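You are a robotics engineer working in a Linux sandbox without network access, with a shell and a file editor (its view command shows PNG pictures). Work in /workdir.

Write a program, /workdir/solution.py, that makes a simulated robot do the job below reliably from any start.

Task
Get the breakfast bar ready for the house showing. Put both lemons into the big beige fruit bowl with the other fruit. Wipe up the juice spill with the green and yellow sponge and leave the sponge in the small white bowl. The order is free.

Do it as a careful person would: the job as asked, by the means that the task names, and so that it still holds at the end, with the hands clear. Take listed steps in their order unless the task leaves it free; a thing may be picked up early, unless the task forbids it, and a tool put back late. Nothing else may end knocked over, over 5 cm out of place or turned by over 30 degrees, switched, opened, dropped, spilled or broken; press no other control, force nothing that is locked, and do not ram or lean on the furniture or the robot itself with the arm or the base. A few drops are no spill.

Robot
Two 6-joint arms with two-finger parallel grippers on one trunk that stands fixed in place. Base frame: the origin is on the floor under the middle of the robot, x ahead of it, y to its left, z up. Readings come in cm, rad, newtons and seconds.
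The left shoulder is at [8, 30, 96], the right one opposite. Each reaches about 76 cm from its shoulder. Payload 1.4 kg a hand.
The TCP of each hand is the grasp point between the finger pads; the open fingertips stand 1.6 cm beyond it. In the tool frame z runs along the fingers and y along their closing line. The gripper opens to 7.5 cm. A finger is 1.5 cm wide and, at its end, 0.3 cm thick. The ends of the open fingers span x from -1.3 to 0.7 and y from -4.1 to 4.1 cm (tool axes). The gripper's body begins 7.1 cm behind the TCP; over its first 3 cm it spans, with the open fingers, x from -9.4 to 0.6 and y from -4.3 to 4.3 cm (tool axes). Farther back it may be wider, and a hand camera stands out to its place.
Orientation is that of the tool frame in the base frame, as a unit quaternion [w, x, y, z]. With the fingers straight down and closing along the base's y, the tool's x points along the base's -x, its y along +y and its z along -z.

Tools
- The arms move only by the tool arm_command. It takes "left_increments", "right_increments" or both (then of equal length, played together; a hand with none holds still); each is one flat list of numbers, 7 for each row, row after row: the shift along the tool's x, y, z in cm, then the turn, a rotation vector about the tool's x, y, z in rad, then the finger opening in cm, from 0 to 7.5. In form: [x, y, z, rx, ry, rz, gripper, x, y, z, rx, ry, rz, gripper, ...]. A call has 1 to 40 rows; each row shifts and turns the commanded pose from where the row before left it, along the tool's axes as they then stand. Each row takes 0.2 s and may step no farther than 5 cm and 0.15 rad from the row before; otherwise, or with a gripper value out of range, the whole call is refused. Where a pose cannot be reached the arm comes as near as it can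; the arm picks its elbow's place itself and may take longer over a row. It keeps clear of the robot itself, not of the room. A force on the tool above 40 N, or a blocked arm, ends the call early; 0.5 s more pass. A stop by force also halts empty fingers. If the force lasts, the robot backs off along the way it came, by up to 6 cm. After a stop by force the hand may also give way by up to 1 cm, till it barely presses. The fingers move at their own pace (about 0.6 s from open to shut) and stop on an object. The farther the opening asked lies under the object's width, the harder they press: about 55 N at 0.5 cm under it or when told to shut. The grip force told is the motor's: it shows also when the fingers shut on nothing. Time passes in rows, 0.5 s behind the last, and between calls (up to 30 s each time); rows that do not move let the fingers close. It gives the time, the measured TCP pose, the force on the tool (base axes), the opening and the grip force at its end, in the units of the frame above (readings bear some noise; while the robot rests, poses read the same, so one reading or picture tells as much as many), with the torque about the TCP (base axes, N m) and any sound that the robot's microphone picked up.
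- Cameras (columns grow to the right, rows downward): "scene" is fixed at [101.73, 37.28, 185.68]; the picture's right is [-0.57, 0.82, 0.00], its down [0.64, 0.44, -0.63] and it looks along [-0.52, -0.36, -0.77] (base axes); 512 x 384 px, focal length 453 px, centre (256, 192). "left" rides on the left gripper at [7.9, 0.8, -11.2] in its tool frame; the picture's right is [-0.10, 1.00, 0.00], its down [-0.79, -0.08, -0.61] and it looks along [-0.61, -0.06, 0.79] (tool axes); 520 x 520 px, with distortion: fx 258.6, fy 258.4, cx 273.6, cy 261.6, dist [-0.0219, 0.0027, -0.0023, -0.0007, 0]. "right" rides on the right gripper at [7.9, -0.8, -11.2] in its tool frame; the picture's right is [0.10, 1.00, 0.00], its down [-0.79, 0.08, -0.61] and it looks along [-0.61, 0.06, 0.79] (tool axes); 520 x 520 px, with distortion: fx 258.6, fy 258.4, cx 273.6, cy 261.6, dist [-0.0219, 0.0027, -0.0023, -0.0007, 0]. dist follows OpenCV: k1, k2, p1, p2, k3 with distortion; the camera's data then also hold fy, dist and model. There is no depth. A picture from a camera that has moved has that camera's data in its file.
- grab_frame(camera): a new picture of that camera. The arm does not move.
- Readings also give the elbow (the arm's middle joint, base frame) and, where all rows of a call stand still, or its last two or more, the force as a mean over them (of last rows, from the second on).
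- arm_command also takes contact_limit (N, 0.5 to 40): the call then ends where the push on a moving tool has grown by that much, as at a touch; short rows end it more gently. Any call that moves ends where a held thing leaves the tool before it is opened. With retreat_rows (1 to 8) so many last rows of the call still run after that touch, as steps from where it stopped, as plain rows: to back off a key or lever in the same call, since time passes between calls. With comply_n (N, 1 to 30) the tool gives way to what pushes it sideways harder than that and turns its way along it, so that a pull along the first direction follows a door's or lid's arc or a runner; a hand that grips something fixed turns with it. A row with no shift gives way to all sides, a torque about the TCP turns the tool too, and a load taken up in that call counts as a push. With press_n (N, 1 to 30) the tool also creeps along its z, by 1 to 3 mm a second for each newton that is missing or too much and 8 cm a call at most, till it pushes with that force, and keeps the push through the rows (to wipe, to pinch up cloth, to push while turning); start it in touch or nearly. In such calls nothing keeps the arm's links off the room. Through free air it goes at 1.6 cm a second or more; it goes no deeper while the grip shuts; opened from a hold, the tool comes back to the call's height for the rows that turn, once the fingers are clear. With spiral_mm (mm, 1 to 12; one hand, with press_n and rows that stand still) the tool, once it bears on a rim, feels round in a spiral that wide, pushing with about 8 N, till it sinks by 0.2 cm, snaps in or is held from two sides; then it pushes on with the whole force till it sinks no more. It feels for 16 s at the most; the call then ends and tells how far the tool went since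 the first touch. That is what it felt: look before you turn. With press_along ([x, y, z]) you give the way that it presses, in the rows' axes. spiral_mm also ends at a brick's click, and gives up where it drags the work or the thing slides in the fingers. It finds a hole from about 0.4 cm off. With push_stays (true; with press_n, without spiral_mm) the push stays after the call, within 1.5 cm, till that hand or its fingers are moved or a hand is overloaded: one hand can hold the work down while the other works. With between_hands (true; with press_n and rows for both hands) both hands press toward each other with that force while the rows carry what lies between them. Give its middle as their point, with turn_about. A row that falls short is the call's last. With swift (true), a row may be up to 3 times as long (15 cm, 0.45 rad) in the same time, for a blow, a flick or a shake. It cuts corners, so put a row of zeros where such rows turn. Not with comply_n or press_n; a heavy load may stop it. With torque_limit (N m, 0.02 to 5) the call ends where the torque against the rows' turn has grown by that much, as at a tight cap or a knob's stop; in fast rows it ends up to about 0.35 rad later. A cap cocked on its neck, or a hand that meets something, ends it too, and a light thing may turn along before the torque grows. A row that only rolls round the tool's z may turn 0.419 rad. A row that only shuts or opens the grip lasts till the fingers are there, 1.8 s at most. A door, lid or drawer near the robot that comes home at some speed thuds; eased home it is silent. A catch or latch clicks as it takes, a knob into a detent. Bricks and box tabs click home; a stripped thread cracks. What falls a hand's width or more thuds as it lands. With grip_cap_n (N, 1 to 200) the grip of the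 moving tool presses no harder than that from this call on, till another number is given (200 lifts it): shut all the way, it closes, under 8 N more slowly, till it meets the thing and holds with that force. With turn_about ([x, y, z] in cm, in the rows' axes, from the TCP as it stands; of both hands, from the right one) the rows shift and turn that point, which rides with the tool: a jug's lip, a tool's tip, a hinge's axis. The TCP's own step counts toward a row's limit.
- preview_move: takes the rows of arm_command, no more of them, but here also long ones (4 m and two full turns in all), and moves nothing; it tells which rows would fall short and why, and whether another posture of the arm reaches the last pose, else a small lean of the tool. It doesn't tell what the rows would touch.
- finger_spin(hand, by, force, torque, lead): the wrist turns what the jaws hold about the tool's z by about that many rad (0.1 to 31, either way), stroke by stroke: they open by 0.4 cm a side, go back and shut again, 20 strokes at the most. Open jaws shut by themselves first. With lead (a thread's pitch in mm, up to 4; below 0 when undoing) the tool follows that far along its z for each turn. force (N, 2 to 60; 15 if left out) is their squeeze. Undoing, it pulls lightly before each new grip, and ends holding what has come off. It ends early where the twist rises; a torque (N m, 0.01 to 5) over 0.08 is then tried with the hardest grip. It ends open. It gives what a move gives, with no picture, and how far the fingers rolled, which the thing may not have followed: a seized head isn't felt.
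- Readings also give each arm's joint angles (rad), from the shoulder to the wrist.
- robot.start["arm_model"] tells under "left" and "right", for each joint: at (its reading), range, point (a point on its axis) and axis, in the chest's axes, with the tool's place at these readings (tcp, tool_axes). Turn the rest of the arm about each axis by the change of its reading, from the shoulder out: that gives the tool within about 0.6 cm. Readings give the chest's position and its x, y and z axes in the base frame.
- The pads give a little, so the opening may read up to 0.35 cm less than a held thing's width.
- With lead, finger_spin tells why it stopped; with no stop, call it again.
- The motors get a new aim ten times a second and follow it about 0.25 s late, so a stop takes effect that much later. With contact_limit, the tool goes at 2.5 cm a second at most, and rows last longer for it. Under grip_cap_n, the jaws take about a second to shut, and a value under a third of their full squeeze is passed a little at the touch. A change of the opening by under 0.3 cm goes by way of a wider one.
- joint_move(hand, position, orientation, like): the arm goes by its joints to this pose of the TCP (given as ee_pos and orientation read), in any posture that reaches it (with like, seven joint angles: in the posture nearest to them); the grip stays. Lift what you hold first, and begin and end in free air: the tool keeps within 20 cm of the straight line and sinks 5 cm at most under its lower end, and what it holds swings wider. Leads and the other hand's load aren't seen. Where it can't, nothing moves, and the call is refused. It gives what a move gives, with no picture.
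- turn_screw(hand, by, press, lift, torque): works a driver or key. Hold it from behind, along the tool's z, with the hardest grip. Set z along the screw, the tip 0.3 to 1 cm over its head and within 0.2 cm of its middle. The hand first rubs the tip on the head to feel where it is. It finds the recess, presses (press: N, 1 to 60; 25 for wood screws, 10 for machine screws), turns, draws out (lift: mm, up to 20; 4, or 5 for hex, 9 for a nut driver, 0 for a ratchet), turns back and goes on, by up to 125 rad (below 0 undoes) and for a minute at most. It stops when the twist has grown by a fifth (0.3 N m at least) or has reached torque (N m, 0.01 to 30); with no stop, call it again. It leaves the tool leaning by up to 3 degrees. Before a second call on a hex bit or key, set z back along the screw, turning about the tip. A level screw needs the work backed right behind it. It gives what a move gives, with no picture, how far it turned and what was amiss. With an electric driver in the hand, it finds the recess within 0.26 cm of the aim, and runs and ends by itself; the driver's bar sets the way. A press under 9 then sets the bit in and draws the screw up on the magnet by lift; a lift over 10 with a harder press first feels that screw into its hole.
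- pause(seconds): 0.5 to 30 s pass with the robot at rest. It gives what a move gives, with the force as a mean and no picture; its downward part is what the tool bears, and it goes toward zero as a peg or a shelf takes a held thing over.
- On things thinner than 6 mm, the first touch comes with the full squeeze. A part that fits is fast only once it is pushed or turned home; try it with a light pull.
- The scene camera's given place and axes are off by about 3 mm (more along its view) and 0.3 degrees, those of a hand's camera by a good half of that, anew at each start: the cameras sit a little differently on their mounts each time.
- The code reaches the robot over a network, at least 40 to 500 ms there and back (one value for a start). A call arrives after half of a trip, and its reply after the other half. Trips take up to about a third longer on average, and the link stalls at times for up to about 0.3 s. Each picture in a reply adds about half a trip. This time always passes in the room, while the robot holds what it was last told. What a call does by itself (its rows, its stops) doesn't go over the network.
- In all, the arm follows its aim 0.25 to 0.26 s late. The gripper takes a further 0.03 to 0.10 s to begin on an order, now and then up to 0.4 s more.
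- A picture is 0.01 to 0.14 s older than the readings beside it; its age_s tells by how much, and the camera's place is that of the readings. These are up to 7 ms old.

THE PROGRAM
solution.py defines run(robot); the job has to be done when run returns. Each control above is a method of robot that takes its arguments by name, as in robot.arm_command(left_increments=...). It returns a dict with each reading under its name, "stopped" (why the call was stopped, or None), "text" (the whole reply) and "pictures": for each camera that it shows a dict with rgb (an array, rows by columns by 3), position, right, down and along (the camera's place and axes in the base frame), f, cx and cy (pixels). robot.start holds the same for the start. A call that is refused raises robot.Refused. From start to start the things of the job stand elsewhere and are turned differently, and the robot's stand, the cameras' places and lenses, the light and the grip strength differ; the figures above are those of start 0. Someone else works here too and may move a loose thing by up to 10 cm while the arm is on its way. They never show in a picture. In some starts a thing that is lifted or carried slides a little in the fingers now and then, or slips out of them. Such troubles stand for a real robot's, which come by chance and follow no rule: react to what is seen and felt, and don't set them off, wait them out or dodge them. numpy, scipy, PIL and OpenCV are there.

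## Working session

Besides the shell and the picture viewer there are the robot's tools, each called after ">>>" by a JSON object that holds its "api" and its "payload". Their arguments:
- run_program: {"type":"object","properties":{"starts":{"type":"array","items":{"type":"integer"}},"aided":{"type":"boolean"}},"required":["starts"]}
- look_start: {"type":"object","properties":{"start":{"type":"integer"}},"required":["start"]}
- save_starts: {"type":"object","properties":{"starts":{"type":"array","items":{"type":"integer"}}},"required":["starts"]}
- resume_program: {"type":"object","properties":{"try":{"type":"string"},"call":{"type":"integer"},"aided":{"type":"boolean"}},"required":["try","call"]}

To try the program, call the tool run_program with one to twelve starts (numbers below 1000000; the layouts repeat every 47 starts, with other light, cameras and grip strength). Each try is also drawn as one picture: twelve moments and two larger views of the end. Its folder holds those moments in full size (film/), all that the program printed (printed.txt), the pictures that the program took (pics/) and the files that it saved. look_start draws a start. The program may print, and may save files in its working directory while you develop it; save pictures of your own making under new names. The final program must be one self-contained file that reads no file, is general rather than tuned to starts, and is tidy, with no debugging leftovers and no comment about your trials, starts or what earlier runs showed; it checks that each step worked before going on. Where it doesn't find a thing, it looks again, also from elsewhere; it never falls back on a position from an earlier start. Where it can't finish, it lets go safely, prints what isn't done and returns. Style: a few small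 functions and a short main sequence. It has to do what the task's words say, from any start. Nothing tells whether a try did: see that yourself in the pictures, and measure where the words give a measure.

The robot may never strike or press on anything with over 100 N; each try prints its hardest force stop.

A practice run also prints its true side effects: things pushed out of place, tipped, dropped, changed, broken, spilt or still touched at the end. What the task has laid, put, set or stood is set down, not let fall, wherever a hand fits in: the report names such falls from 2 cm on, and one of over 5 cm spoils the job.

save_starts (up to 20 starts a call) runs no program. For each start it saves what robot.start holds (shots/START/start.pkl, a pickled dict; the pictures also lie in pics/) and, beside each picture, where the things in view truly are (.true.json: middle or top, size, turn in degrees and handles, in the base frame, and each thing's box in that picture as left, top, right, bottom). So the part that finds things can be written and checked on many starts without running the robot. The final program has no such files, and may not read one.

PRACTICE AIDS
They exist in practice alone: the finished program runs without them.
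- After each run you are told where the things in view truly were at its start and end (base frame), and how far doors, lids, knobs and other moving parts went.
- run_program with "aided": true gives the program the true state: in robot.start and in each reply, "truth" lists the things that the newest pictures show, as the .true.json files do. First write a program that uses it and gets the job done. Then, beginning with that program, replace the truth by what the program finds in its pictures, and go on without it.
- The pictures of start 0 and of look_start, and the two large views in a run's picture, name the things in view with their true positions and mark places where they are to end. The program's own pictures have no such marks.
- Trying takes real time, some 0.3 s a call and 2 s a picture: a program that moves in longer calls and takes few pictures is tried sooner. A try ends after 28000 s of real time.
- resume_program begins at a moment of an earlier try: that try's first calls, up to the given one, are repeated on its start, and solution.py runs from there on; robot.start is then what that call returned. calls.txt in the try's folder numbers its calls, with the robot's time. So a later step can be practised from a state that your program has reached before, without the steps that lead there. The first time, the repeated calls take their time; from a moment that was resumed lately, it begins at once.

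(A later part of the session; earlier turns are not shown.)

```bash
    actual = np.pad(grain(view.rgb, 2), search)
    near = norm(ground - view.eye, axis=-1) < 3.5 * (view.eye[2] - TOP)
    pairs, spots = [], grid(*(range(half, size - half, 20) for size in near.shape)).astype(int)
    points = ground[tuple(spots.T)]
    for v, u in spots[view.sees(bar, points) & bar.scene.sees(bar, points)]:
        patch = expected[v - half:v + half + 1, u - half:u + half + 1]
        if near[v, u] and patch.std() > 0.01:
            window = actual[v - half:v + half + 2 * search + 1, u - half:u + half + 2 * search + 1]
            _, score, _, best = cv2.minMaxLoc(cv2.matchTemplate(window, patch, cv2.TM_CCOEFF_NORMED))
            if score > 0.55 and 0 < min(best) and max(best) < 2 * search:
                pairs.append([(u, v), (u + best[0] - search, v + best[1] - search)])
    if len(pairs) < 25:
        return None
    pairs = np.array(pairs, float)
    pairs = pairs[cv2.findHomography(pairs[:, 0], pairs[:, 1], cv2.RANSAC, 2.5)[1].ravel() > 0]
    return (view.on_counter(pairs[:, 0]), pairs[:, 1]) if len(pairs) >= 25 else None


def counter_edges(scene):
    """The lines that bound the speckled counter top, as (outward normal, offset)."""
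    speckled = ndimage.binary_opening(ndimage.median_filter(abs(grain(scene.rgb, 1))[::2, ::2], 11) > 0.025, iterations=6)
    labels, _ = ndimage.label(speckled)
    pixels = np.argwhere(labels == np.bincount(labels[speckled], minlength=1).argmax())[:, ::-1] * 2.0
    return ConvexHull(scene.on_counter(pixels)[:, :2]).equations


# ---------------------------------------------------------------- the bar

class Bar:
    """The counter, the places of the things on it as last seen, and the arms at it."""

    def __init__(self, robot):
        self.robot = robot
        self.scene = View(robot.start["pictures"]["scene"])
        self.edges = counter_edges(self.scene)
        self.arms = [Arm(robot, self, name) for name in ("right", "left")]
        self.arm = self.arms[0]
        self.dishes = {}
        self.loose = {"lemon": [], "sponge": []}
        self.fruit = np.zeros((0, 4))
        self.spill = np.zeros((0, 3))
        self.last_seen = {}
        self.wiped = False

    def clearance(self, balls, floor=TOP):
        """The least gap between each set of balls and the things."""
        points = balls[..., :3].reshape(-1, 3)
        things = np.vstack([self.fruit] + [placed(at, shape.balls) for shape in (LEMON, SPONGE) for at in self.loose[shape.name]])
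        gaps = [points[:, 2] - floor, (cdist(things[:, :3], points) - things[:, 3:]).min(0, initial=99)]
        gaps += [wall_distance(name, points - foot) for name, foot in self.dishes.items()]
        return (np.min(gaps, 0).reshape(balls.shape[:-1]) - balls[..., 3]).min(-1)

    def headroom(self, balls):
        """How far each set of balls stays above anything that may stand unseen on the counter."""
        return (balls[..., 2] - balls[..., 3]).min(-1) - TOP - (7 if "fruit bowl" in self.dishes else 17)

    def inland(self, points):
        """How far points lie within the counter's edges."""
        return -(points[..., :2] @ self.edges[:, :2].T + self.edges[:, 2]).max(-1)

    def inside(self, name, points):
        offsets, wall = points - self.dishes[name], WALLS[name]
        return norm(offsets[..., :2], axis=-1) < np.interp(offsets[..., 2], wall[1:, 1], wall[1:, 0])

    def hides(self, eye, points):
        """Whether a dish's wall lies between the eye and each point."""
        hidden = np.zeros(np.broadcast_shapes(eye.shape, points.shape)[:-1], bool)
        for name in self.dishes:
            within = self.inside(name, points)
            hidden |= within & (points[..., 2] < TOP + 0.2)
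            for height in WALLS[name][2:, 1]:
                part = ((TOP + height - points[..., 2:]) / np.maximum(eye[..., 2:] - points[..., 2:], 0.1)).clip(0, 1)
                hidden |= self.inside(name, points + part * (eye - points)) != within
        return hidden

    def scene_view(self):
        view = View(self.robot.grab_frame(camera="scene")["pictures"]["scene"])
        return view.blank_out(np.vstack([arm.all_balls() for arm in self.arms]))

    def use(self, arm):
        """Make an arm the working one; the other gets out of its way."""
        if arm is not self.arm:
            self.arm.park()
            self.arm = arm

    def look_at(self, point, radius=10, count=2):
        """Pictures of a place by the scene camera and by the hand that is nearer or holds something."""
        if not self.arm.held:
            self.use(min(self.arms, key=lambda arm: norm(point - arm.base) - 10 * (arm is self.arm)))
        return self.arm.look_at(point, radius, count) + [self.scene_view()]


# ---------------------------------------------------------------- the arms

class Arm:
    """One arm: its calibrated kinematics, its moves, its camera and what it holds."""

    def __init__(self, robot, bar, name):
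        self.robot, self.bar, self.name = robot, bar, name
        self.side = 1 if name == "left" else -1
        self.base = np.add(robot.start["chest position"], [6, 30 * self.side, 0])
        self.errors = np.zeros(18)  # joint offsets, base shift, camera shift on its mount, present joint play
        self.doubt = np.diag([0.015, 0.015, 0.015, 0.07, 0.03, 0.07, 2.5, 2.5, 0.7, 0.12, 0.12, 0.2]) ** 2
        self.grip = OPEN
        self.held = self.hold = self.taken_at = None  # a shape, its pose in the tool frame, the grasp's pose
        self.read(robot.start)

    @property
    def calibrated(self):
        return self.doubt[5, 5] < 0.02 ** 2

    def read(self, reply):
        j = reply[self.name + "_joint angles"]
        self.q = np.array([-self.side * j[0], j[1], j[3], j[4], self.side * (j[5] - np.pi / 2), self.side * j[6]])
        self.opening = reply[self.name + "_opening"]
        self.gripping = self.opening > 3 and reply[self.name + "_grasp_force"] > 2

    def tool(self, q=None):
        q = self.q if q is None else q
        return pose(self.base + self.errors[6:9]) @ forward(q + self.errors[:6] + self.errors[12:])

    def joints(self, poses):
        return inverse(pose(-self.base - self.errors[6:9]) @ poses) - self.errors[:6] - self.errors[12:]

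    def reaches(self, poses, spare=1.0):
        """Whether each pose lies within the joints' ranges and keeps the camera off the upper arm."""
        q, margin = self.joints(poses), spare * np.array([0, 0, 0.15, 0.05, 0, 0.03])
        camera = placed(poses, CAMERA[None])[..., 0, :] - self.base
        outward = camera[..., 0] * np.cos(q[..., 0]) + camera[..., 1] * np.sin(q[..., 0]) - 2
        off_upper_arm = outward * np.cos(q[..., 1]) - camera[..., 2] * np.sin(q[..., 1])
        return ((q > JOINT_MIN + margin) & (q < JOINT_MAX - margin)).all(-1) & (off_upper_arm > 9)

    def attitudes(self, point, step):
        """Tool axes to try at a point: leaning outward, leaning aside and rolled."""
        x, y, _ = point - self.base
        angles = grid(-np.arange(0, 1.4, step / 2), span(0.75, step), span(2, step))
        return turn("Z", np.arctan2(y, x)) @ turn("YXZ", angles) @ FINGERS_DOWN

    def load(self):
        return placed(self.hold, self.held.balls) if self.held else np.zeros((0, 4))

    def balls(self):
        return np.vstack([hand_balls(self.opening), self.load()])

    def all_balls(self):
        joints = np.array(links(self.q + self.errors[:6])) + self.base + self.errors[6:9]
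        limbs = np.linspace(joints[:-1], joints[1:], 8).reshape(-1, 3)
        return np.vstack([placed(self.tool(), self.balls()), np.insert(limbs, 3, 4.5, 1)])

    def send(self, rows, **options):
        """Play rows; a lost load, a stop or a shortfall is trouble."""
        reply = self.robot.arm_command(**{self.name + "_increments": np.ravel(rows).tolist()}, **options)
        self.read(self.robot.pause(seconds=1.5) if reply["stopped"] else reply)
        if self.held and not self.gripping:
            name, self.held = self.held.name, None
            self.bar.last_seen[name] = [np.append(self.tool()[:2, 3], TOP)]
            raise Trouble(f"the {name} slipped out of the fingers")
        if reply["stopped"] or "out of reach" in reply["text"]:
            raise Trouble(reply["stopped"] or "a pose was out of reach")

    def set_grip(self, opening):
        self.grip = opening
        self.send([[0, 0, 0, 0, 0, 0, opening]], grip_cap_n=30)
        self.read(self.robot.pause(seconds=0.5))

    def follow(self, path, step=3.0, **options):
        """Go through joint angles, with rows of at most so many cm."""
        rows = []
        for start, goal in zip([self.q, *path], path):
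            shifts, turns = increments(np.linspace(start, goal, 9))
            count = 8 * max(norm(shifts, axis=1).max() / step, norm(turns, axis=1).max() / 0.135)
            rows += [[*shift, *twist, self.grip] for shift, twist in zip(*increments(np.linspace(start, goal, int(count) + 2)))]
        for first in range(0, len(rows), 40):
            self.send(rows[first:first + 40], **options)

    def reach(self, goal, limit=9.0, step=1.0):
        """Go straight to a near pose, and aim again while the soft joints miss it by less than a limit."""
        q = self.joints(goal).clip(JOINT_MIN, JOINT_MAX)
        for gain in (1, 0.8, 0.8):
            self.follow([self.q + gain * (q - self.q)], step)
            miss = norm((goal - self.tool())[:3, 3])
            if not 0.2 + 0.03 * limit < miss < limit:
                break
        return miss

    def travel(self, goal):
        """Go to a pose by the best of many trial paths: short, clear of everything, a load over the counter."""
        random = np.random.default_rng(0)
        ends = np.array([self.q, self.joints(goal)])
        detours = random.normal([0, -0.2, -0.1, 0, 0, 0], [0.15, 0.25, 0.3, 0.25, 0.1, 0.1], (300, 2, 6))
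        vias = ends + random.uniform(0, 0.4, (300, 2, 1)) * (ends[::-1] - ends) + detours * np.linspace([[0]], [[1.3]], 300)
        corners = np.insert(vias.clip(JOINT_MIN + 0.06, JOINT_MAX - 0.06), [0, 2], ends, 1)
        poses = self.tool(np.linspace(corners[:, :-1], corners[:, 1:], 14, axis=2).reshape(300, -1, 6))
        balls = placed(poses, self.balls())
        gaps = self.bar.clearance(balls)
        tolls = 1 + lack(gaps, 3.5) ** 2 + 0.5 * lack(self.bar.headroom(balls), 1) + 100 * ~self.reaches(poses, 0)
        if self.held:
            tolls += 0.3 * lack(self.bar.inland(poses[..., :3, 3]), 10)
        lengths = norm(np.diff(balls[..., :3], axis=1), axis=-1).max(-1)
        costs = (lengths * tolls[:, 1:]).sum(1) + barred(gaps.min(1) < min(gaps[0, 0], gaps[0, -1], 1.5) - 0.3)
        self.follow(corners[cheapest(costs, "there is no clear way for the arm")[0], 1:])
        self.errors[12:] = 0

    def rise(self):
        """Bring a hand that hangs beside the counter straight up above it."""
        x, y, z = self.tool()[:3, 3]
        if z < TOP + 8:
            poses = pose([x, y, TOP + 11], turn("ZY", grid([self.q[0]], -np.arange(0.1, 1, 0.1))) @ FINGERS_DOWN)
            self.follow([self.joints(poses[self.reaches(poses).argmax()])])

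    def back_off(self):
        """Draw back from whatever is close, and open an empty hand."""
        if self.bar.clearance(placed(self.tool(), self.balls())) < 2.5:
            self.reach(backed(self.tool(), 5))
        if not self.held and self.grip < OPEN:
            self.set_grip(OPEN)

    def park(self):
        rest = np.array([0.25 * self.side, -0.25, 1.45, 1.35, 0, 0])
        if norm(self.q - rest) > 0.15:
            self.travel(self.tool(rest))

    def look(self):
        """A hand picture whose camera pose, like the arm's model, is corrected by the counter's grain."""
        view = View(self.robot.grab_frame(camera=self.name)["pictures"][self.name])
        mount = np.linalg.inv(pose(self.base) @ forward(self.q)) @ view.pose
        prior, spread = self.errors * (np.arange(18) < 12), block_diag(self.doubt, np.diag(JOINT_PLAY) ** 2)
        weights = np.linalg.inv(np.linalg.cholesky(spread))

        def misfit(errors, points, pixels):
            self.errors = errors.copy()
            view.pose = self.tool() @ pose(errors[9:12]) @ mount
            return np.r_[weights @ (errors - prior), 0.25 * (view.project(points) - pixels).ravel()]

        view.pose = self.tool() @ pose(prior[9:12]) @ mount
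        view.blank_out(placed(self.tool(), hand_balls(self.opening)))
        for search in (14, 6) if self.calibrated else (52, 10):
            match = match_grain(self.bar, view, search) if view.eye[2] > TOP + 12 else None
            if match:
                fit = least_squares(misfit, self.errors, args=match, x_scale="jac")
                misfit(fit.x, *match)
                self.doubt = np.linalg.inv(fit.jac.T @ fit.jac)[:12, :12]
                note("calib", len(match[0]), 4 * fit.fun[18:].std(), norm(fit.fun[:18]))
        return view

    def viewpoints(self, point, radius):
        """Tool poses that show the surroundings of a point, the sides they look from, and their costs."""
        aims = unit(grid([0.1, -0.1] if self.held else [-0.1, -0.35], span(0.4, 0.2), [1])) * [[[20]], [[27]], [[35]]]
        poses = (pose(point, self.attitudes(point, 0.28))[:, None] @ pose(-CAMERA - aims.reshape(-1, 3))).reshape(-1, 4, 4)
        poses, ring = poses[self.reaches(poses)], point + radius * RING[::6] + 0.1 * UP
        eyes = placed(poses, CAMERA[None])
        sides, rays = unit(eyes[:, 0] - point), (ring - eyes) @ poses[:, :3, :3] @ turn("Y", -0.66)
        up, across = rays[..., 0] / rays[..., 2], rays[..., 1] / rays[..., 2]
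        framed = (up > (0.42 if self.held else 0.1)) & (up < 0.94) & (abs(across) < 0.85)
        costs = 1.5 * (self.bar.hides(eyes, ring) | ~framed).mean(1) - sides[:, 2]
        if self.held:
            costs += 0.1 * lack(self.bar.inland(poses[:, :3, 3]), 8) + 2 * lack(poses[:, 2, :3] @ self.hold[:3, 2], 1)
        return poses, sides, costs

    def look_at(self, point, radius, count):
        """Pictures from above of what lies within a radius of a point, each from another side."""
        poses, sides, costs = self.viewpoints(point, radius)
        q, views = self.joints(poses), []
        for _ in range(count):
            order = cheapest(costs + 0.05 * norm(q - self.q, axis=1), "there is no place to look from")[:3000]
            balls = placed(poses[order], self.balls())
            chosen = order[np.minimum(self.bar.clearance(balls), self.bar.headroom(balls) + 2).clip(max=4).argmax()]
            note("look", point, "side", sides[chosen], costs[chosen])
            self.travel(poses[chosen])
            views.append(self.look().blank_out(placed(self.tool(), self.load() + [0, 0, 0, 0.4])))
            costs += 1.5 * lack(norm(sides - sides[chosen], axis=1), 0.6)
        return views


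def increments(path):
    """The tool's own shifts and turns from each set of joint angles to the next."""
    poses = forward(path)
    moves = np.linalg.inv(poses[:-1]) @ poses[1:]
    return moves[:, :3, 3], Rotation.from_matrix(moves[:, :3, :3]).as_rotvec()


# ---------------------------------------------------------------- finding things

def bar_grid(heights, step):
    return grid(np.arange(20, 95, step), span(85, step), np.add(TOP, heights))


def share(bar, views, mask, points):
    """Of the views that see each point, the share that shows it in a thing's colour."""
    hits = np.array([view.at(view.masks[mask], points) for view in views])
    result, some = np.zeros(points.shape[:-1]), hits.any(0)
    seen = np.array([view.sees(bar, points[some]) & ~view.at(view.masks["glare"] & ~view.masks[mask], points[some])
                     for view in views])
    result[some] = (hits[:, some] & seen).sum(0) / np.maximum(seen.sum(0), 1)
    return result


def find_rim(views, name, middles):
    """The foot of a dish whose rim shows as a round edge about its colour, near one of the middles; or None."""
    radius, height = WALLS[name][-1]
    middles = middles + height * UP
    for _ in range(2):
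        inner = middles[:, None] + 0.8 * radius * RING[::4]
        colour = (sum(view.at(view.masks[name] & view.free, inner).sum(1) for view in views)
                  / (1 + sum(view.at(view.free, inner).sum(1) for view in views)))
        middles, colour = middles[colour > 0.25], colour[colour > 0.25]
        if not len(middles):
            return None
        rims = middles[:, None] + radius * RING
        seen = np.array([view.at(view.free, rims) for view in views])
        scores = (seen * [view.edge_fit(rims) for view in views]).sum((0, 2)) / (10 + seen.sum((0, 2))) + 0.3 * colour
        foot = middles[scores.argmax()] - height * UP
        middles = (middles[np.argsort(scores)[-40:], None] + grid(span(0.6, 0.2), span(0.6, 0.2), [0])).reshape(-1, 3)
    note("dish", name, foot, scores.max(), len(views))
    return foot if scores.max() > 0.5 else None


def find_balls(bar, views, mask, middles, radius):
    """Middles of round things, picked from candidates by their colour and their outline in all views."""
    middles = middles[share(bar, views, mask, middles) > 0.6]
    votes, counts = np.zeros(len(middles)), 6
    for view in views:
        sight = unit(middles - view.eye)[:, None]
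        across = unit(np.cross(sight, view.pose[:3, 0]))
        ring = radius * (RING[::2, :1] * across + RING[::2, 1:2] * np.cross(sight, across))
        outline, inner = middles[:, None] + ring, middles[:, None] + 0.8 * ring
        seen = view.sees(bar, outline)
        votes = votes + (seen * (view.edge_fit(outline) - 1.5 * ~view.at(view.masks[mask], inner))).sum(1)
        counts = counts + seen.sum(1)
    scores, found = votes / counts, []
    while len(scores) and scores.max() > 0.12:
        found.append(middles[scores.argmax()])
        note("ball", mask, found[-1], scores.max())
        scores[norm(middles - found[-1], axis=1) < 1.7 * radius] = 0
    return np.reshape(found, (-1, 3))


def fit_outline(bar, views, shape, guesses, play, others=()):
    """The pose, near one of the guesses, at which a shape fills its outline in all views; or None.

    play is how freely it may shift and turn about its own axes; others are the middles of its likes.
    """
    middle, outlines = guesses[0][:3, 3], []
    for view in views:
        mask = view.masks[shape.name]
        pixels = np.argwhere(mask & ~ndimage.binary_erosion(mask) & (view.free > 0))[::2, ::-1].astype(float)
        rays = view.rays(pixels)
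        misses = np.array([norm(np.cross(point - view.eye, rays), axis=1) for point in [middle, *others]])
        points = view.eye + rays * norm(middle - view.eye)
        keep = ((misses[0] < norm(shape.skin, axis=1).max() + 1.5) & (misses.argmin(0) == 0)
                & ~bar.hides(view.eye, points + 0.15 * (points - middle) * [1, 1, 0]))
        outlines.append((view, pixels[keep] @ RING[:, :2].T, (middle - view.eye) @ view.pose[:3, 2] / view.lens[0, 0]))
    if sum(len(extents) for _, extents, _ in outlines) < 20:
        return None

    def moved(x, guess):
        return guess @ pose(x[:3] * play[:3], Rotation.from_rotvec(x[3:] * play[3:]).as_matrix())

    def misfit(x, guess):
        skin = placed(moved(x, guess), shape.skin)
        return np.concatenate([0.3 * x] + [scale * (0.5 + (extents - (view.project(skin) @ RING[:, :2].T).max(0)).max(1))
                                           for view, extents, scale in outlines])

    fits = [least_squares(misfit, np.zeros(6), args=(guess,), loss="soft_l1", f_scale=0.1, max_nfev=30) for guess in guesses]
    fit, guess = min(zip(fits, guesses), key=lambda pair: pair[0].cost)
    note("fit", shape.name, moved(fit.x, guess)[:3, 3], moved(fit.x, guess)[:3, 0], len(fit.fun), np.percentile(abs(fit.fun), [50, 70, 90]), fit.x * play)
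    return moved(fit.x, guess) if np.percentile(abs(fit.fun), 70) < 0.35 else None


def find_lemons(bar, views):
    """Poses of the lemons that lie on the counter or on the plate."""
    middles = find_balls(bar, views, "lemon", bar_grid([2.9, 3.6], 0.5), 3.0)[:2]
    fits = [fit_outline(bar, views, LEMON, pose(middle, turn("Z", [[0], [1], [2]])), [2, 2, 1, 0.01, 0.3, 2],
                        np.delete(middles, i, 0)) for i, middle in enumerate(middles)]
    return [pose(middle) if fit is None else fit for middle, fit in zip(middles, fits)]


def find_sponge(bar, views):
    """The pose of the sponge, on the counter or in the small bowl, as a list of one or none."""
    points = bar_grid([2 * SPONGE_HALF[2]], 0.4)
    if "small bowl" in bar.dishes:
        points[bar.inside("small bowl", points + 9 * UP), 2] += 2.4
    points = points[share(bar, views, "sponge", points) > 0.6]
    if len(points) < 60:
        return []
    points = points[norm(points - points[cdist(points, points).sum(0).argmin()], axis=1) < 7]
    (x, y), (length, width), angle = cv2.minAreaRect(points[:, :2].astype(np.float32))
    guess = pose([x, y, np.median(points[:, 2]) - SPONGE_HALF[2]], turn("Z", np.radians(angle + 90 * (width > length))))
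    fit = fit_outline(bar, views, SPONGE, [guess], [2, 2, 0.3, 0.05, 0.05, 1])
    return [guess if fit is None else fit]


def wet_points(bar, views):
    """Points of the counter that have the colour of juice."""
    points = bar_grid([0], 0.3)
    wet = (share(bar, views, "spill", points) > 0.55) & (bar.inland(points) > 1)
    return points[ndimage.binary_opening(wet.reshape(len(np.unique(points[:, 0])), -1), np.ones((2, 2))).ravel()]


def find_spill(bar, views):
    """The wet points about the largest puddle."""
    points = wet_points(bar, views)
    distances = cdist(points[::10], points)
    crowds = (distances < 2).sum(1)
    return points[distances[crowds.argmax()] < 10] if crowds.max(initial=0) > 40 else points[:0]


def find(bar, views, name):
    """Note a thing where the pictures show it; give its places."""
    if name in WALLS:
        places = [foot for foot in [find_rim(views, name, bar_grid([0], 1.0))] if foot is not None]
        bar.dishes.update({name: foot for foot in places})
    elif name in bar.loose:
        bar.loose[name] = (find_lemons if name == "lemon" else find_sponge)(bar, views)
        places = [at[:3, 3] for at in bar.loose[name]]
    else:
        bar.spill = find_spill(bar, views)
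        places = [bar.spill.mean(0)] if len(bar.spill) else []
        note("spill", len(bar.spill), places, np.ptp(bar.spill, axis=0) if places else "")
    bar.last_seen[name] = places
    return places


def search(bar, name, count=2):
    """Pictures close on a thing: look where it was last seen or seems to be, then all over the bar."""
    places, visited = [*bar.last_seen.get(name, []), *grid([48, 68], [-25, 25, 0, -50, 50], [TOP])], []
    while places:
        place = places.pop(0)
        if sum(norm(place - other) < 4 for other in visited) < 2:
            visited.append(place)
            views = bar.look_at(place + (0.6 * WALLS[name][-1, 1] * UP if name in WALLS else 0), count=count)
            found = find(bar, views, name)
            if any(norm(point - place) < 7 for point in found):
                return views
            places[:0] = found
    raise NotFound(f"no {name} is to be seen")


def rest_heights(bar, points, radius, fruit):
    """Where a ball let down at each point first touches the fruit bowl or the fruit."""
    radii, heights = np.arange(0, WALLS["fruit bowl"][-1, 0], 0.1), np.arange(25, 0, -0.1)
    touching = wall_distance("fruit bowl", grid(radii, [0], heights)).reshape(len(radii), -1) < radius
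    rest = TOP + np.interp(norm(points[:, :2] - bar.dishes["fruit bowl"][:2], axis=1), radii, heights[touching.argmax(1)])
    for ball in fruit:
        room = (ball[3] + radius) ** 2 - norm(points[:, :2] - ball[:2], axis=1) ** 2
        rest = np.maximum(rest, np.where(room > 0, ball[2] + np.sqrt(room.clip(0)), 0))
    return np.c_[points[:, :2], rest]


def find_fruit(bar, views):
    """Note the fruit in the fruit bowl; give the number of lemons among it."""
    spots = bar.dishes["fruit bowl"] + grid(span(14, 0.4), span(14, 0.4), [0])
    spots = spots[norm(spots - bar.dishes["fruit bowl"], axis=1) < 14]
    layers = (rest_heights(bar, spots, LEMON_RADIUS, []) + np.arange(0, 12, 0.5)[:, None, None] * UP).reshape(-1, 3)
    lemons = find_balls(bar, views, "lemon", layers[layers[:, 2] < TOP + 18], 3.0)[:2]
    layers = (rest_heights(bar, spots, FRUIT_RADIUS, []) + span(0.7, 0.7)[:, None, None] * UP).reshape(-1, 3)
    others = find_balls(bar, views, "fruit", layers[cdist(layers, lemons).min(1, initial=99) > 5.5], FRUIT_RADIUS)
    bar.fruit = np.vstack([np.insert(others, 3, FRUIT_RADIUS, 1), np.insert(lemons, 3, 3.3, 1)])
    return len(lemons)


# ---------------------------------------------------------------- planning

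def roomiest(arm, poses, costs, opening, trouble, load=None):
    """Of tool poses with their costs, the best that the hand can go into and out of."""
    order = cheapest(costs + barred(~arm.reaches(poses) | ~arm.reaches(backed(poses, 7))), trouble)
    totals = np.full(len(poses), np.inf)
    for part in np.array_split(order, len(order) // 1000 + 1)[:40]:
        if costs[part[0]] < totals.min():
            ways = np.array([backed(poses[part], distance) for distance in (0, 2, 4, 7)])
            gaps = arm.bar.clearance(placed(ways, hand_balls(opening))).min(0)
            totals[part] = costs[part] + 3 * lack(gaps, 1) ** 2 + barred(gaps < -0.2)
            if load is not None:
                gaps = arm.bar.clearance(placed(ways, load)).min(0)
                totals[part] += 5 * lack(gaps, 0.3) ** 2 + barred(gaps < -0.4)
    best = cheapest(totals, trouble)[0]
    note("plan", costs[best], totals[best], poses[best, :3, 3], "y", poses[best, :3, 1], "z", poses[best, :3, 2], "gap", arm.bar.clearance(placed(poses[best], hand_balls(opening))))
    return poses[best]


def lemon_grasp(arm, lemon):
    """The grasp across a lemon's waist that has the most room."""
    poses = pose(lemon[:3, 3], arm.attitudes(lemon[:3, 3], 0.1)) @ pose([0.3, 0, 0])
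    closing = poses[:, :3, 1]
    costs = (12 * (closing @ lemon[:3, 0]) ** 2 + 6 * closing[:, 2] ** 2 + 2 * (poses[:, 2, 2] + 0.85) ** 2
             + 0.1 * arm.joints(poses)[:, 5] ** 2)
    return roomiest(arm, poses, costs + barred(costs > 6), OPEN, "there is no way to grip the lemon")


def lemon_release(arm):
    """The tool pose that lays the held lemon into a low hollow between the fruit."""
    bar, steps = arm.bar, span(14.5, 0.25)
    rests = rest_heights(bar, bar.dishes["fruit bowl"] + grid(steps, steps, [0]), LEMON_RADIUS, bar.fruit)
    heights = rests[:, 2].reshape(len(steps), -1)
    hollows = rests[(heights == ndimage.minimum_filter(heights, 9)).ravel() & (rests[:, 2] < TOP + 14.5)]
    hollows = hollows[np.argsort(norm(hollows - arm.base, axis=1))[:8]]
    note("hollows", (hollows - bar.dishes["fruit bowl"]).round(1).tolist())
    shifts = grid(span(0.8, 0.8), span(0.8, 0.8), [0.6, 1.3, 2, 3])
    aims = (hollows[:, None] + shifts)[:, :, None]
    poses = pose(aims, arm.attitudes(bar.dishes["fruit bowl"], 0.25)) @ pose(-arm.hold[:3, 3])
    costs = (0.5 * norm(shifts, axis=1)[:, None] ** 2 + lack(TOP + 12, hollows[:, 2, None, None])
             + 4 * poses[..., 2, 1] ** 2 + 2 * (poses[..., 2, :3] @ arm.hold[:3, 0]) ** 2)
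    level = abs(poses[..., 2, 1]) < 0.6
    return roomiest(arm, poses[level], costs[level], loosened(arm), "there is no room in the fruit bowl", arm.load())


def sponge_holds():
    """Poses of the sponge in the tool frame, for grips across its width with more and more lean."""
    leans = np.arange(0.2, 1.0, 0.06)
    heights = 0.9 - SPONGE_HALF[2] + 1.6 * np.cos(leans) + 0.7 * np.sin(leans)
    return np.linalg.inv(pose(heights[:, None] * UP, turn("Y", -leans[:, None]) @ FINGERS_DOWN))


def strokes(arm, hold):
    """Tool poses that lead the sponge flat to and fro over the spill, as near as the room allows, and their cost."""
    zigzag = np.array([(a, b, 0) for i, b in enumerate(np.linspace(-1, 1, 4)) for a in np.linspace(-1, 1, 3) * (-1) ** i])
    x, y, _ = arm.bar.spill.mean(0) - arm.base
    axes = turn("Z", np.arctan2(y, x) + span(1.2, 0.2)[:, None])
    low, high = np.percentile(arm.bar.spill @ axes, [0, 100], axis=1, keepdims=True)
    aims = (low + high) / 2 + zigzag * np.maximum((high - low) / 2, [3, 1.5, 0])
    shifts = grid(span(7, 1), span(3, 1), SPONGE_HALF[2:])
    tools = pose([0, 0, 0], axes)[:, None, None] @ pose(aims[:, :, None] + shifts) @ np.linalg.inv(hold)
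    reached = arm.reaches(tools, 0.5) & arm.reaches(backed(tools, 7), 0.5)
    gaps = np.full(reached.shape, -1.0)
    gaps[reached] = arm.bar.clearance(placed(tools[reached], np.vstack([hand_balls(SPONGE.grip), placed(hold, SPONGE.balls)])), 0)
    costs = 3 * ((shifts / SPONGE_HALF)[:, :2] ** 4).sum(1) + 0.5 * lack(gaps, 2) ** 2 + barred(gaps < 0)
    totals = costs.min(2).mean(1) + 0.2 * span(1.2, 0.2) ** 2
    best = totals.argmin()
    note("strokes", np.arccos(-hold[2, 2]), totals[best], span(1.2, 0.2)[best], shifts[costs[best].argmin(1), :2].astype(int).tolist(), gaps[best, np.arange(12), costs[best].argmin(1)].min())
    return tools[best, np.arange(len(zigzag)), costs[best].argmin(1)], totals[best]


def sponge_grasp(arm, sponge):
    """The grasp from which the sponge can also be led flat over the spill."""
    holds = sponge_holds()
    camera_heights = placed(np.linalg.inv(holds), CAMERA[None])[:, 0, 2] + SPONGE_HALF[2]
    costs = (holds[:, 2, 2] + 0.85) ** 2 + 0.3 * lack(camera_heights, 6) ** 2
    if len(arm.bar.spill):
        costs += [strokes(arm, hold)[1] for hold in holds]
    turns = grid([0, np.pi], span(0.2, 0.1), span(0.2, 0.1))
    poses = sponge @ pose([0, 0, 0], turn("ZXZ", turns))[:, None] @ np.linalg.inv(holds)
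    costs = costs + 60 * norm(turns[:, 1:], axis=1, keepdims=True) ** 2
    return roomiest(arm, poses.reshape(-1, 4, 4), costs.ravel(), OPEN, "there is no way to grip the sponge")


def sponge_release(arm):
    """The tool pose that lays the held sponge flat and low into the small bowl."""
    foot = arm.bar.dishes["small bowl"]
    shifts = grid(span(1, 1), span(1, 1), np.arange(4, 6.5, 0.5))[:, None]
    poses = pose(foot + shifts, arm.attitudes(foot, 0.2)) @ pose(-arm.hold[:3, 3])
    costs = shifts[..., 2] + 0.4 * norm(shifts[..., :2], axis=-1) ** 2 - 3 * (poses[..., 2, :3] @ arm.hold[:3, 2]) ** 2
    level = abs(poses[..., 2, 1]) < 0.3
    return roomiest(arm, poses[level], costs[level], OPEN, "there is no room in the small bowl", arm.load())


def loosened(arm):
    """The opening that just frees the held thing."""
    return min(OPEN, arm.opening + 1.2) if arm.held is LEMON else OPEN


# ---------------------------------------------------------------- taking and setting down

def approach(arm, goal, dish=None):
    """Stop short of a pose; check that no bowl has moved, that a dish aimed at is there, and how the load sits."""
    bar = arm.bar
    arm.travel(backed(goal, 7))
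    view = arm.look()
    if arm.held:
        seen = fit_outline(bar, [view], arm.held, [arm.tool() @ arm.hold], [0.5, 0.5, 0.5, 0.01, 0.05, 0.05])
        if seen is not None:
            note("hold", arm.hold[:3, 3], (np.linalg.inv(arm.tool()) @ seen)[:3, 3])
            arm.hold[[0, 2], 3] = (np.linalg.inv(arm.tool()) @ seen)[[0, 2], 3]
    views = [view.blank_out(placed(arm.tool(), arm.load())), bar.scene_view()]
    for name, foot in list(bar.dishes.items()):
        now = None if name == "plate" else find_rim(views, name, foot + grid(span(12, 0.8), span(12, 0.8), [0]))
        if now is None and name == dish:
            raise Trouble(f"the {name} is no longer where it was")
        if now is not None and norm(now - foot) > 1.5:
            bar.dishes[name], bar.last_seen[name] = now, [now]
            raise Trouble(f"the {name} has been moved")
    return view


def take(arm, shape, thing, grasp, play):
    """Come up to a thing, aim again by the hand camera, grip it and lift it."""
    others = [other[:3, 3] for other in arm.bar.loose[shape.name]]
    arm.bar.last_seen[shape.name] = [thing[:3, 3], *others]
    arm.bar.use(arm)
    for distance in (4, 0):
        view = approach(arm, grasp) if distance else arm.look()
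        seen = fit_outline(arm.bar, [view], shape, [thing], play, others)
        if seen is None or norm((seen - thing)[:3, 3]) > 1.5:
            raise Trouble(f"the {shape.name} is no longer where it was")
        thing, grasp = seen, pose((seen - thing)[:3, 3]) @ grasp
        if arm.reach(backed(grasp, distance), limit=1.2 + distance / 2) > 1.2:
            raise Trouble(f"the hand is held up on its way to the {shape.name}")
    arm.hold, arm.taken_at = np.linalg.inv(arm.tool()) @ thing, grasp
    arm.hold[1, 3] = 0
    arm.hold[:3, :2] *= np.sign(arm.hold[1, 1])
    arm.set_grip(shape.grip)
    if not arm.gripping:
        arm.set_grip(OPEN)
        raise Trouble(f"the fingers missed the {shape.name}")
    arm.held, arm.bar.last_seen[shape.name] = shape, others
    arm.reach(backed(grasp, 7))


def take_lemon(bar):
    """Pick up the nearest lemon that a hand can grip."""
    find(bar, search(bar, "lemon", 3), "plate")
    lemons = bar.loose["lemon"]
    choices = [(arm, lemon) for arm in bar.arms for lemon in lemons]
    for arm, lemon in sorted(choices, key=lambda choice: norm(choice[1][:3, 3] - choice[0].base)):
        bar.loose["lemon"] = [other for other in lemons if other is not lemon]
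        try:
            grasp = lemon_grasp(arm, lemon)
        except Trouble:
            continue
        return take(arm, LEMON, lemon, grasp, [0.3, 0.3, 0.3, 0.01, 0.02, 0.02])
    raise Trouble("neither hand can grip the lemon")


def take_sponge(bar):
    search(bar, "sponge")
    sponge = bar.loose["sponge"].pop()
    goal = bar.spill.mean(0) if len(bar.spill) else bar.dishes["small bowl"]
    arm = min(bar.arms, key=lambda arm: max(norm(goal - arm.base), norm(sponge[:3, 3] - arm.base)))
    take(arm, SPONGE, sponge, sponge_grasp(arm, sponge), [0.3, 0.3, 0.05, 0.003, 0.003, 0.02])


def set_down(arm, release, dish=None):
    """Lower the held thing to where a tool pose was to bring it, open the fingers and draw back."""
    planned = arm.hold[:3, 3].copy()
    approach(arm, release, dish)
    release = release @ pose(planned - arm.hold[:3, 3])
    arm.reach(backed(release, 2.5), limit=3)
    arm.reach(release, limit=0.8, step=0.5)
    opening, arm.held = loosened(arm), None
    arm.set_grip(opening)
    arm.reach(backed(release, 7))
    arm.set_grip(OPEN)


def wipe(arm):
    """Press the held sponge on the counter, lead it over the spill and back again, and lift it."""
    path, cost = strokes(arm, arm.hold)
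    if np.isinf(cost):
        set_down(arm, arm.taken_at)
        raise Trouble("the spill cannot be reached with this grip")
    approach(arm, path[0])
    arm.reach(backed(path[0], 2), limit=3)
    arm.reach(path[0], limit=0)
    arm.bar.wiped = True
    for way in (path, path[::-1]):
        sunk = pose((arm.tool() - path[0])[2, 3] * UP)
        arm.follow(arm.joints(sunk @ way[1:]), step=1.5, press_n=4, press_along=(-path[0, 2, :3]).tolist())
    arm.reach(backed(path[0], 7))


# ---------------------------------------------------------------- the job
# Each step looks at how things stand, and either says that it is done or does one round of work.

def get_ready(bar):
    """Raise the hands, calibrate each on its side of the fruit bowl, and note what stands where."""
    find(bar, [bar.scene], "fruit bowl")
    for arm in bar.arms:
        arm.rise()
    if not find(bar, [bar.scene, bar.scene_view()], "fruit bowl"):
        search(bar, "fruit bowl")
    views = []
    for arm in bar.arms:
        bar.use(arm)
        views += arm.look_at(bar.dishes["fruit bowl"] + [-8, 30 * arm.side, 0], 12, 3)
    views.append(bar.scene_view())
    for name in ("small bowl", "plate", "sponge", "lemon", "spill"):
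        find(bar, views, name)
    return all(arm.calibrated for arm in bar.arms)


def put_away_lemons(bar):
    if find_fruit(bar, search(bar, "fruit bowl")) == 2 and not bar.arm.held:
        return True
    if not bar.arm.held:
        take_lemon(bar)
    set_down(bar.arm, lemon_release(bar.arm), "fruit bowl")
    return False


def wipe_up_spill(bar):
    if bar.wiped:
        views = bar.look_at(bar.spill.mean(0), radius=5)
        unseen = ~np.any([view.sees(bar, bar.spill) for view in views], 0)
        wet = wet_points(bar, views)
        note("left over", unseen.sum(), len(wet), (cdist(wet, bar.spill).min(1) < 3).sum())
        bar.spill = np.vstack([bar.spill[unseen], wet[cdist(wet, bar.spill).min(1) < 3]])
        if not len(bar.spill):
            return True
    elif not bar.arm.held:
        search(bar, "small bowl")
        search(bar, "spill")
    if not bar.arm.held:
        take_sponge(bar)
    wipe(bar.arm)
    return False


def put_away_sponge(bar):
    views = search(bar, "small bowl")
    if not bar.arm.held:
        if any(norm(place - bar.dishes["small bowl"] - 3 * UP) < 3 for place in find(bar, views, "sponge")):
            return True
        take_sponge(bar)
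    set_down(bar.arm, sponge_release(bar.arm), "small bowl")
    return False


def free_hands(bar):
    """Put back what a hand still holds, and draw both hands away from the things."""
    if bar.arm.held:
        set_down(bar.arm, bar.arm.taken_at)
    for arm in bar.arms:
        arm.park()
    return True


def persist(bar, step, rounds=10):
    """Repeat a step till it is done; after trouble the working hand first backs off."""
    troubled = False
    for _ in range(rounds):
        try:
            note("=====", step.__name__)
            if troubled:
                troubled = False
                with suppress(Trouble):
                    bar.arm.back_off()
            if step(bar):
                return True
        except (Trouble, bar.robot.Refused) as trouble:
            print("Trouble:", trouble)
            troubled = True
    return False


def run(robot):
    bar = Bar(robot)
    ready = persist(bar, get_ready, 3)
    lemons = ready and persist(bar, put_away_lemons)
    free = persist(bar, free_hands, 3)
    spill = ready and free and persist(bar, wipe_up_spill)
    sponge = ready and free and persist(bar, put_away_sponge)
    free = persist(bar, free_hands, 3)
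    parts = {"both lemons in the fruit bowl": lemons, "spill wiped up": spill,
             "sponge in the small bowl": sponge, "hands clear": free}
    for part, done in parts.items():
        print("Done:" if done else "NOT DONE:", part)
EOF
python - <<'EOF'
s=open('/workdir/dev/main.py').read()
s=s.replace("raise NotFound(","raise Trouble(").replace("from functools import lru_cache","from contextlib import suppress\nfrom functools import lru_cache")
open('/workdir/dev/main.py','w').write(s)
EOF
cat > dev/build.sh <<'EOF'
#!/bin/bash
cd /workdir
if [ "$1" = final ]; then grep -v -E '^\s*note\(' dev/main.py > solution.py; else cat dev/main.py dev/z_debug.py > solution.py; fi
python -m py_compile solution.py && python -m pyflakes solution.py 2>/dev/null; wc -l solution.py
EOF
chmod +x dev/build.sh; dev/build.sh; cat dev/fake.py
```

```text
1048 solution.py
import sys,pickle,time; sys.path.insert(0,'.')
import solution as S, numpy as np
class F:
    REPLAY=True
    class Refused(Exception): pass
    def __init__(s,n): s.start=pickle.load(open(f'shots/{n}/start.pkl','rb')); s.r=dict(s.start)
    def grab_frame(s,camera): return s.start
    def arm_command(s,**k): return s.r
t=time.time(); S.run(F(int(sys.argv[1]))); print(time.time()-t)
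```

>>> {"api": "run_program", "payload": {"starts": [3,5], "aided": true}}

```text
start 3: the program ran to its end; ended at 16 s after 11 calls; force stops 0; side effects: sponge was laid on the spill, not wiped over it; picture: runs/009_start3/film.png
truly, at the start (base frame, cm): lemon middle [60.2, 33.7, 96.2], turned 63.0 degrees; fruit bowl middle [72.0, 1.0, 100.5], turned 90.0 degrees; lemon middle [69.5, 31.8, 95.8], turned 140.0 degrees; sponge middle [53.9, -23.4, 94.1]; cereal bowl middle [61.8, -46.7, 95.9], turned 113.0 degrees; orange middle [64.2, -5.5, 101.8], turned 22.0 degrees; orange middle [68.5, -1.5, 97.5], turned 132.0 degrees; side plate middle [66.0, 31.0, 93.5], turned 90.0 degrees; apple middle [72.9, -6.9, 99.6], turned -100.0 degrees; apple middle [64.3, 3.7, 100.0], turned -152.0 degrees
truly, at the end (base frame, cm): lemon middle [60.2, 33.7, 96.2], turned 63.0 degrees; fruit bowl middle [72.0, 1.0, 100.5], turned 90.0 degrees; lemon middle [69.5, 31.8, 95.8], turned 140.0 degrees; sponge middle [53.9, -23.4, 94.1]; cereal bowl middle [61.8, -46.7, 95.9], turned 113.0 degrees; side plate middle [66.0, 31.0, 93.5], turned 90.0 degrees

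start 5: the program ran to its end; ended at 511 s after 203 calls; force stops 0; side effects: none; picture: runs/009_start5/film.png
truly, at the start (base frame, cm): lemon middle [45.2, 43.7, 96.2], turned 63.0 degrees; fruit bowl middle [57.0, 11.0, 100.5], turned 90.0 degrees; lemon middle [54.5, 41.8, 95.8], turned 140.0 degrees; sponge middle [43.0, -13.0, 94.1]; cereal bowl middle [45.9, -40.7, 95.9], turned -175.0 degrees; side plate middle [51.0, 41.0, 93.5], turned 90.0 degrees; orange middle [52.8, 20.1, 101.6], turned -53.0 degrees; apple middle [49.3, 13.7, 100.0], turned -152.0 degrees; orange middle [55.9, 15.4, 97.7], turned 90.0 degrees
truly, at the end (base frame, cm): lemon middle [56.8, 11.0, 102.4], turned 51.0 degrees; fruit bowl middle [57.0, 11.0, 100.5], turned 90.0 degrees; lemon middle [47.0, 17.9, 104.7], turned 94.0 degrees; sponge middle [45.8, -40.8, 96.5]; cereal bowl middle [45.9, -40.7, 95.9], turned -175.0 degrees; side plate middle [51.0, 41.0, 93.5], turned 90.0 degrees; orange middle [52.8, 20.1, 101.6], turned -53.0 degrees; apple middle [49.3, 13.7, 100.0], turned -152.0 degrees; orange middle [55.9, 15.4, 97.7], turned 90.0 degrees; orange middle [49.2, 4.5, 101.8], turned 22.0 degrees; orange middle [53.5, 8.5, 97.5], turned 132.0 degrees; apple middle [63.0, 16.3, 99.4], turned -51.0 degrees; orange middle [60.8, 9.4, 97.6], turned 167.0 degrees; apple middle [57.9, 3.1, 99.6], turned -100.0 degrees
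```

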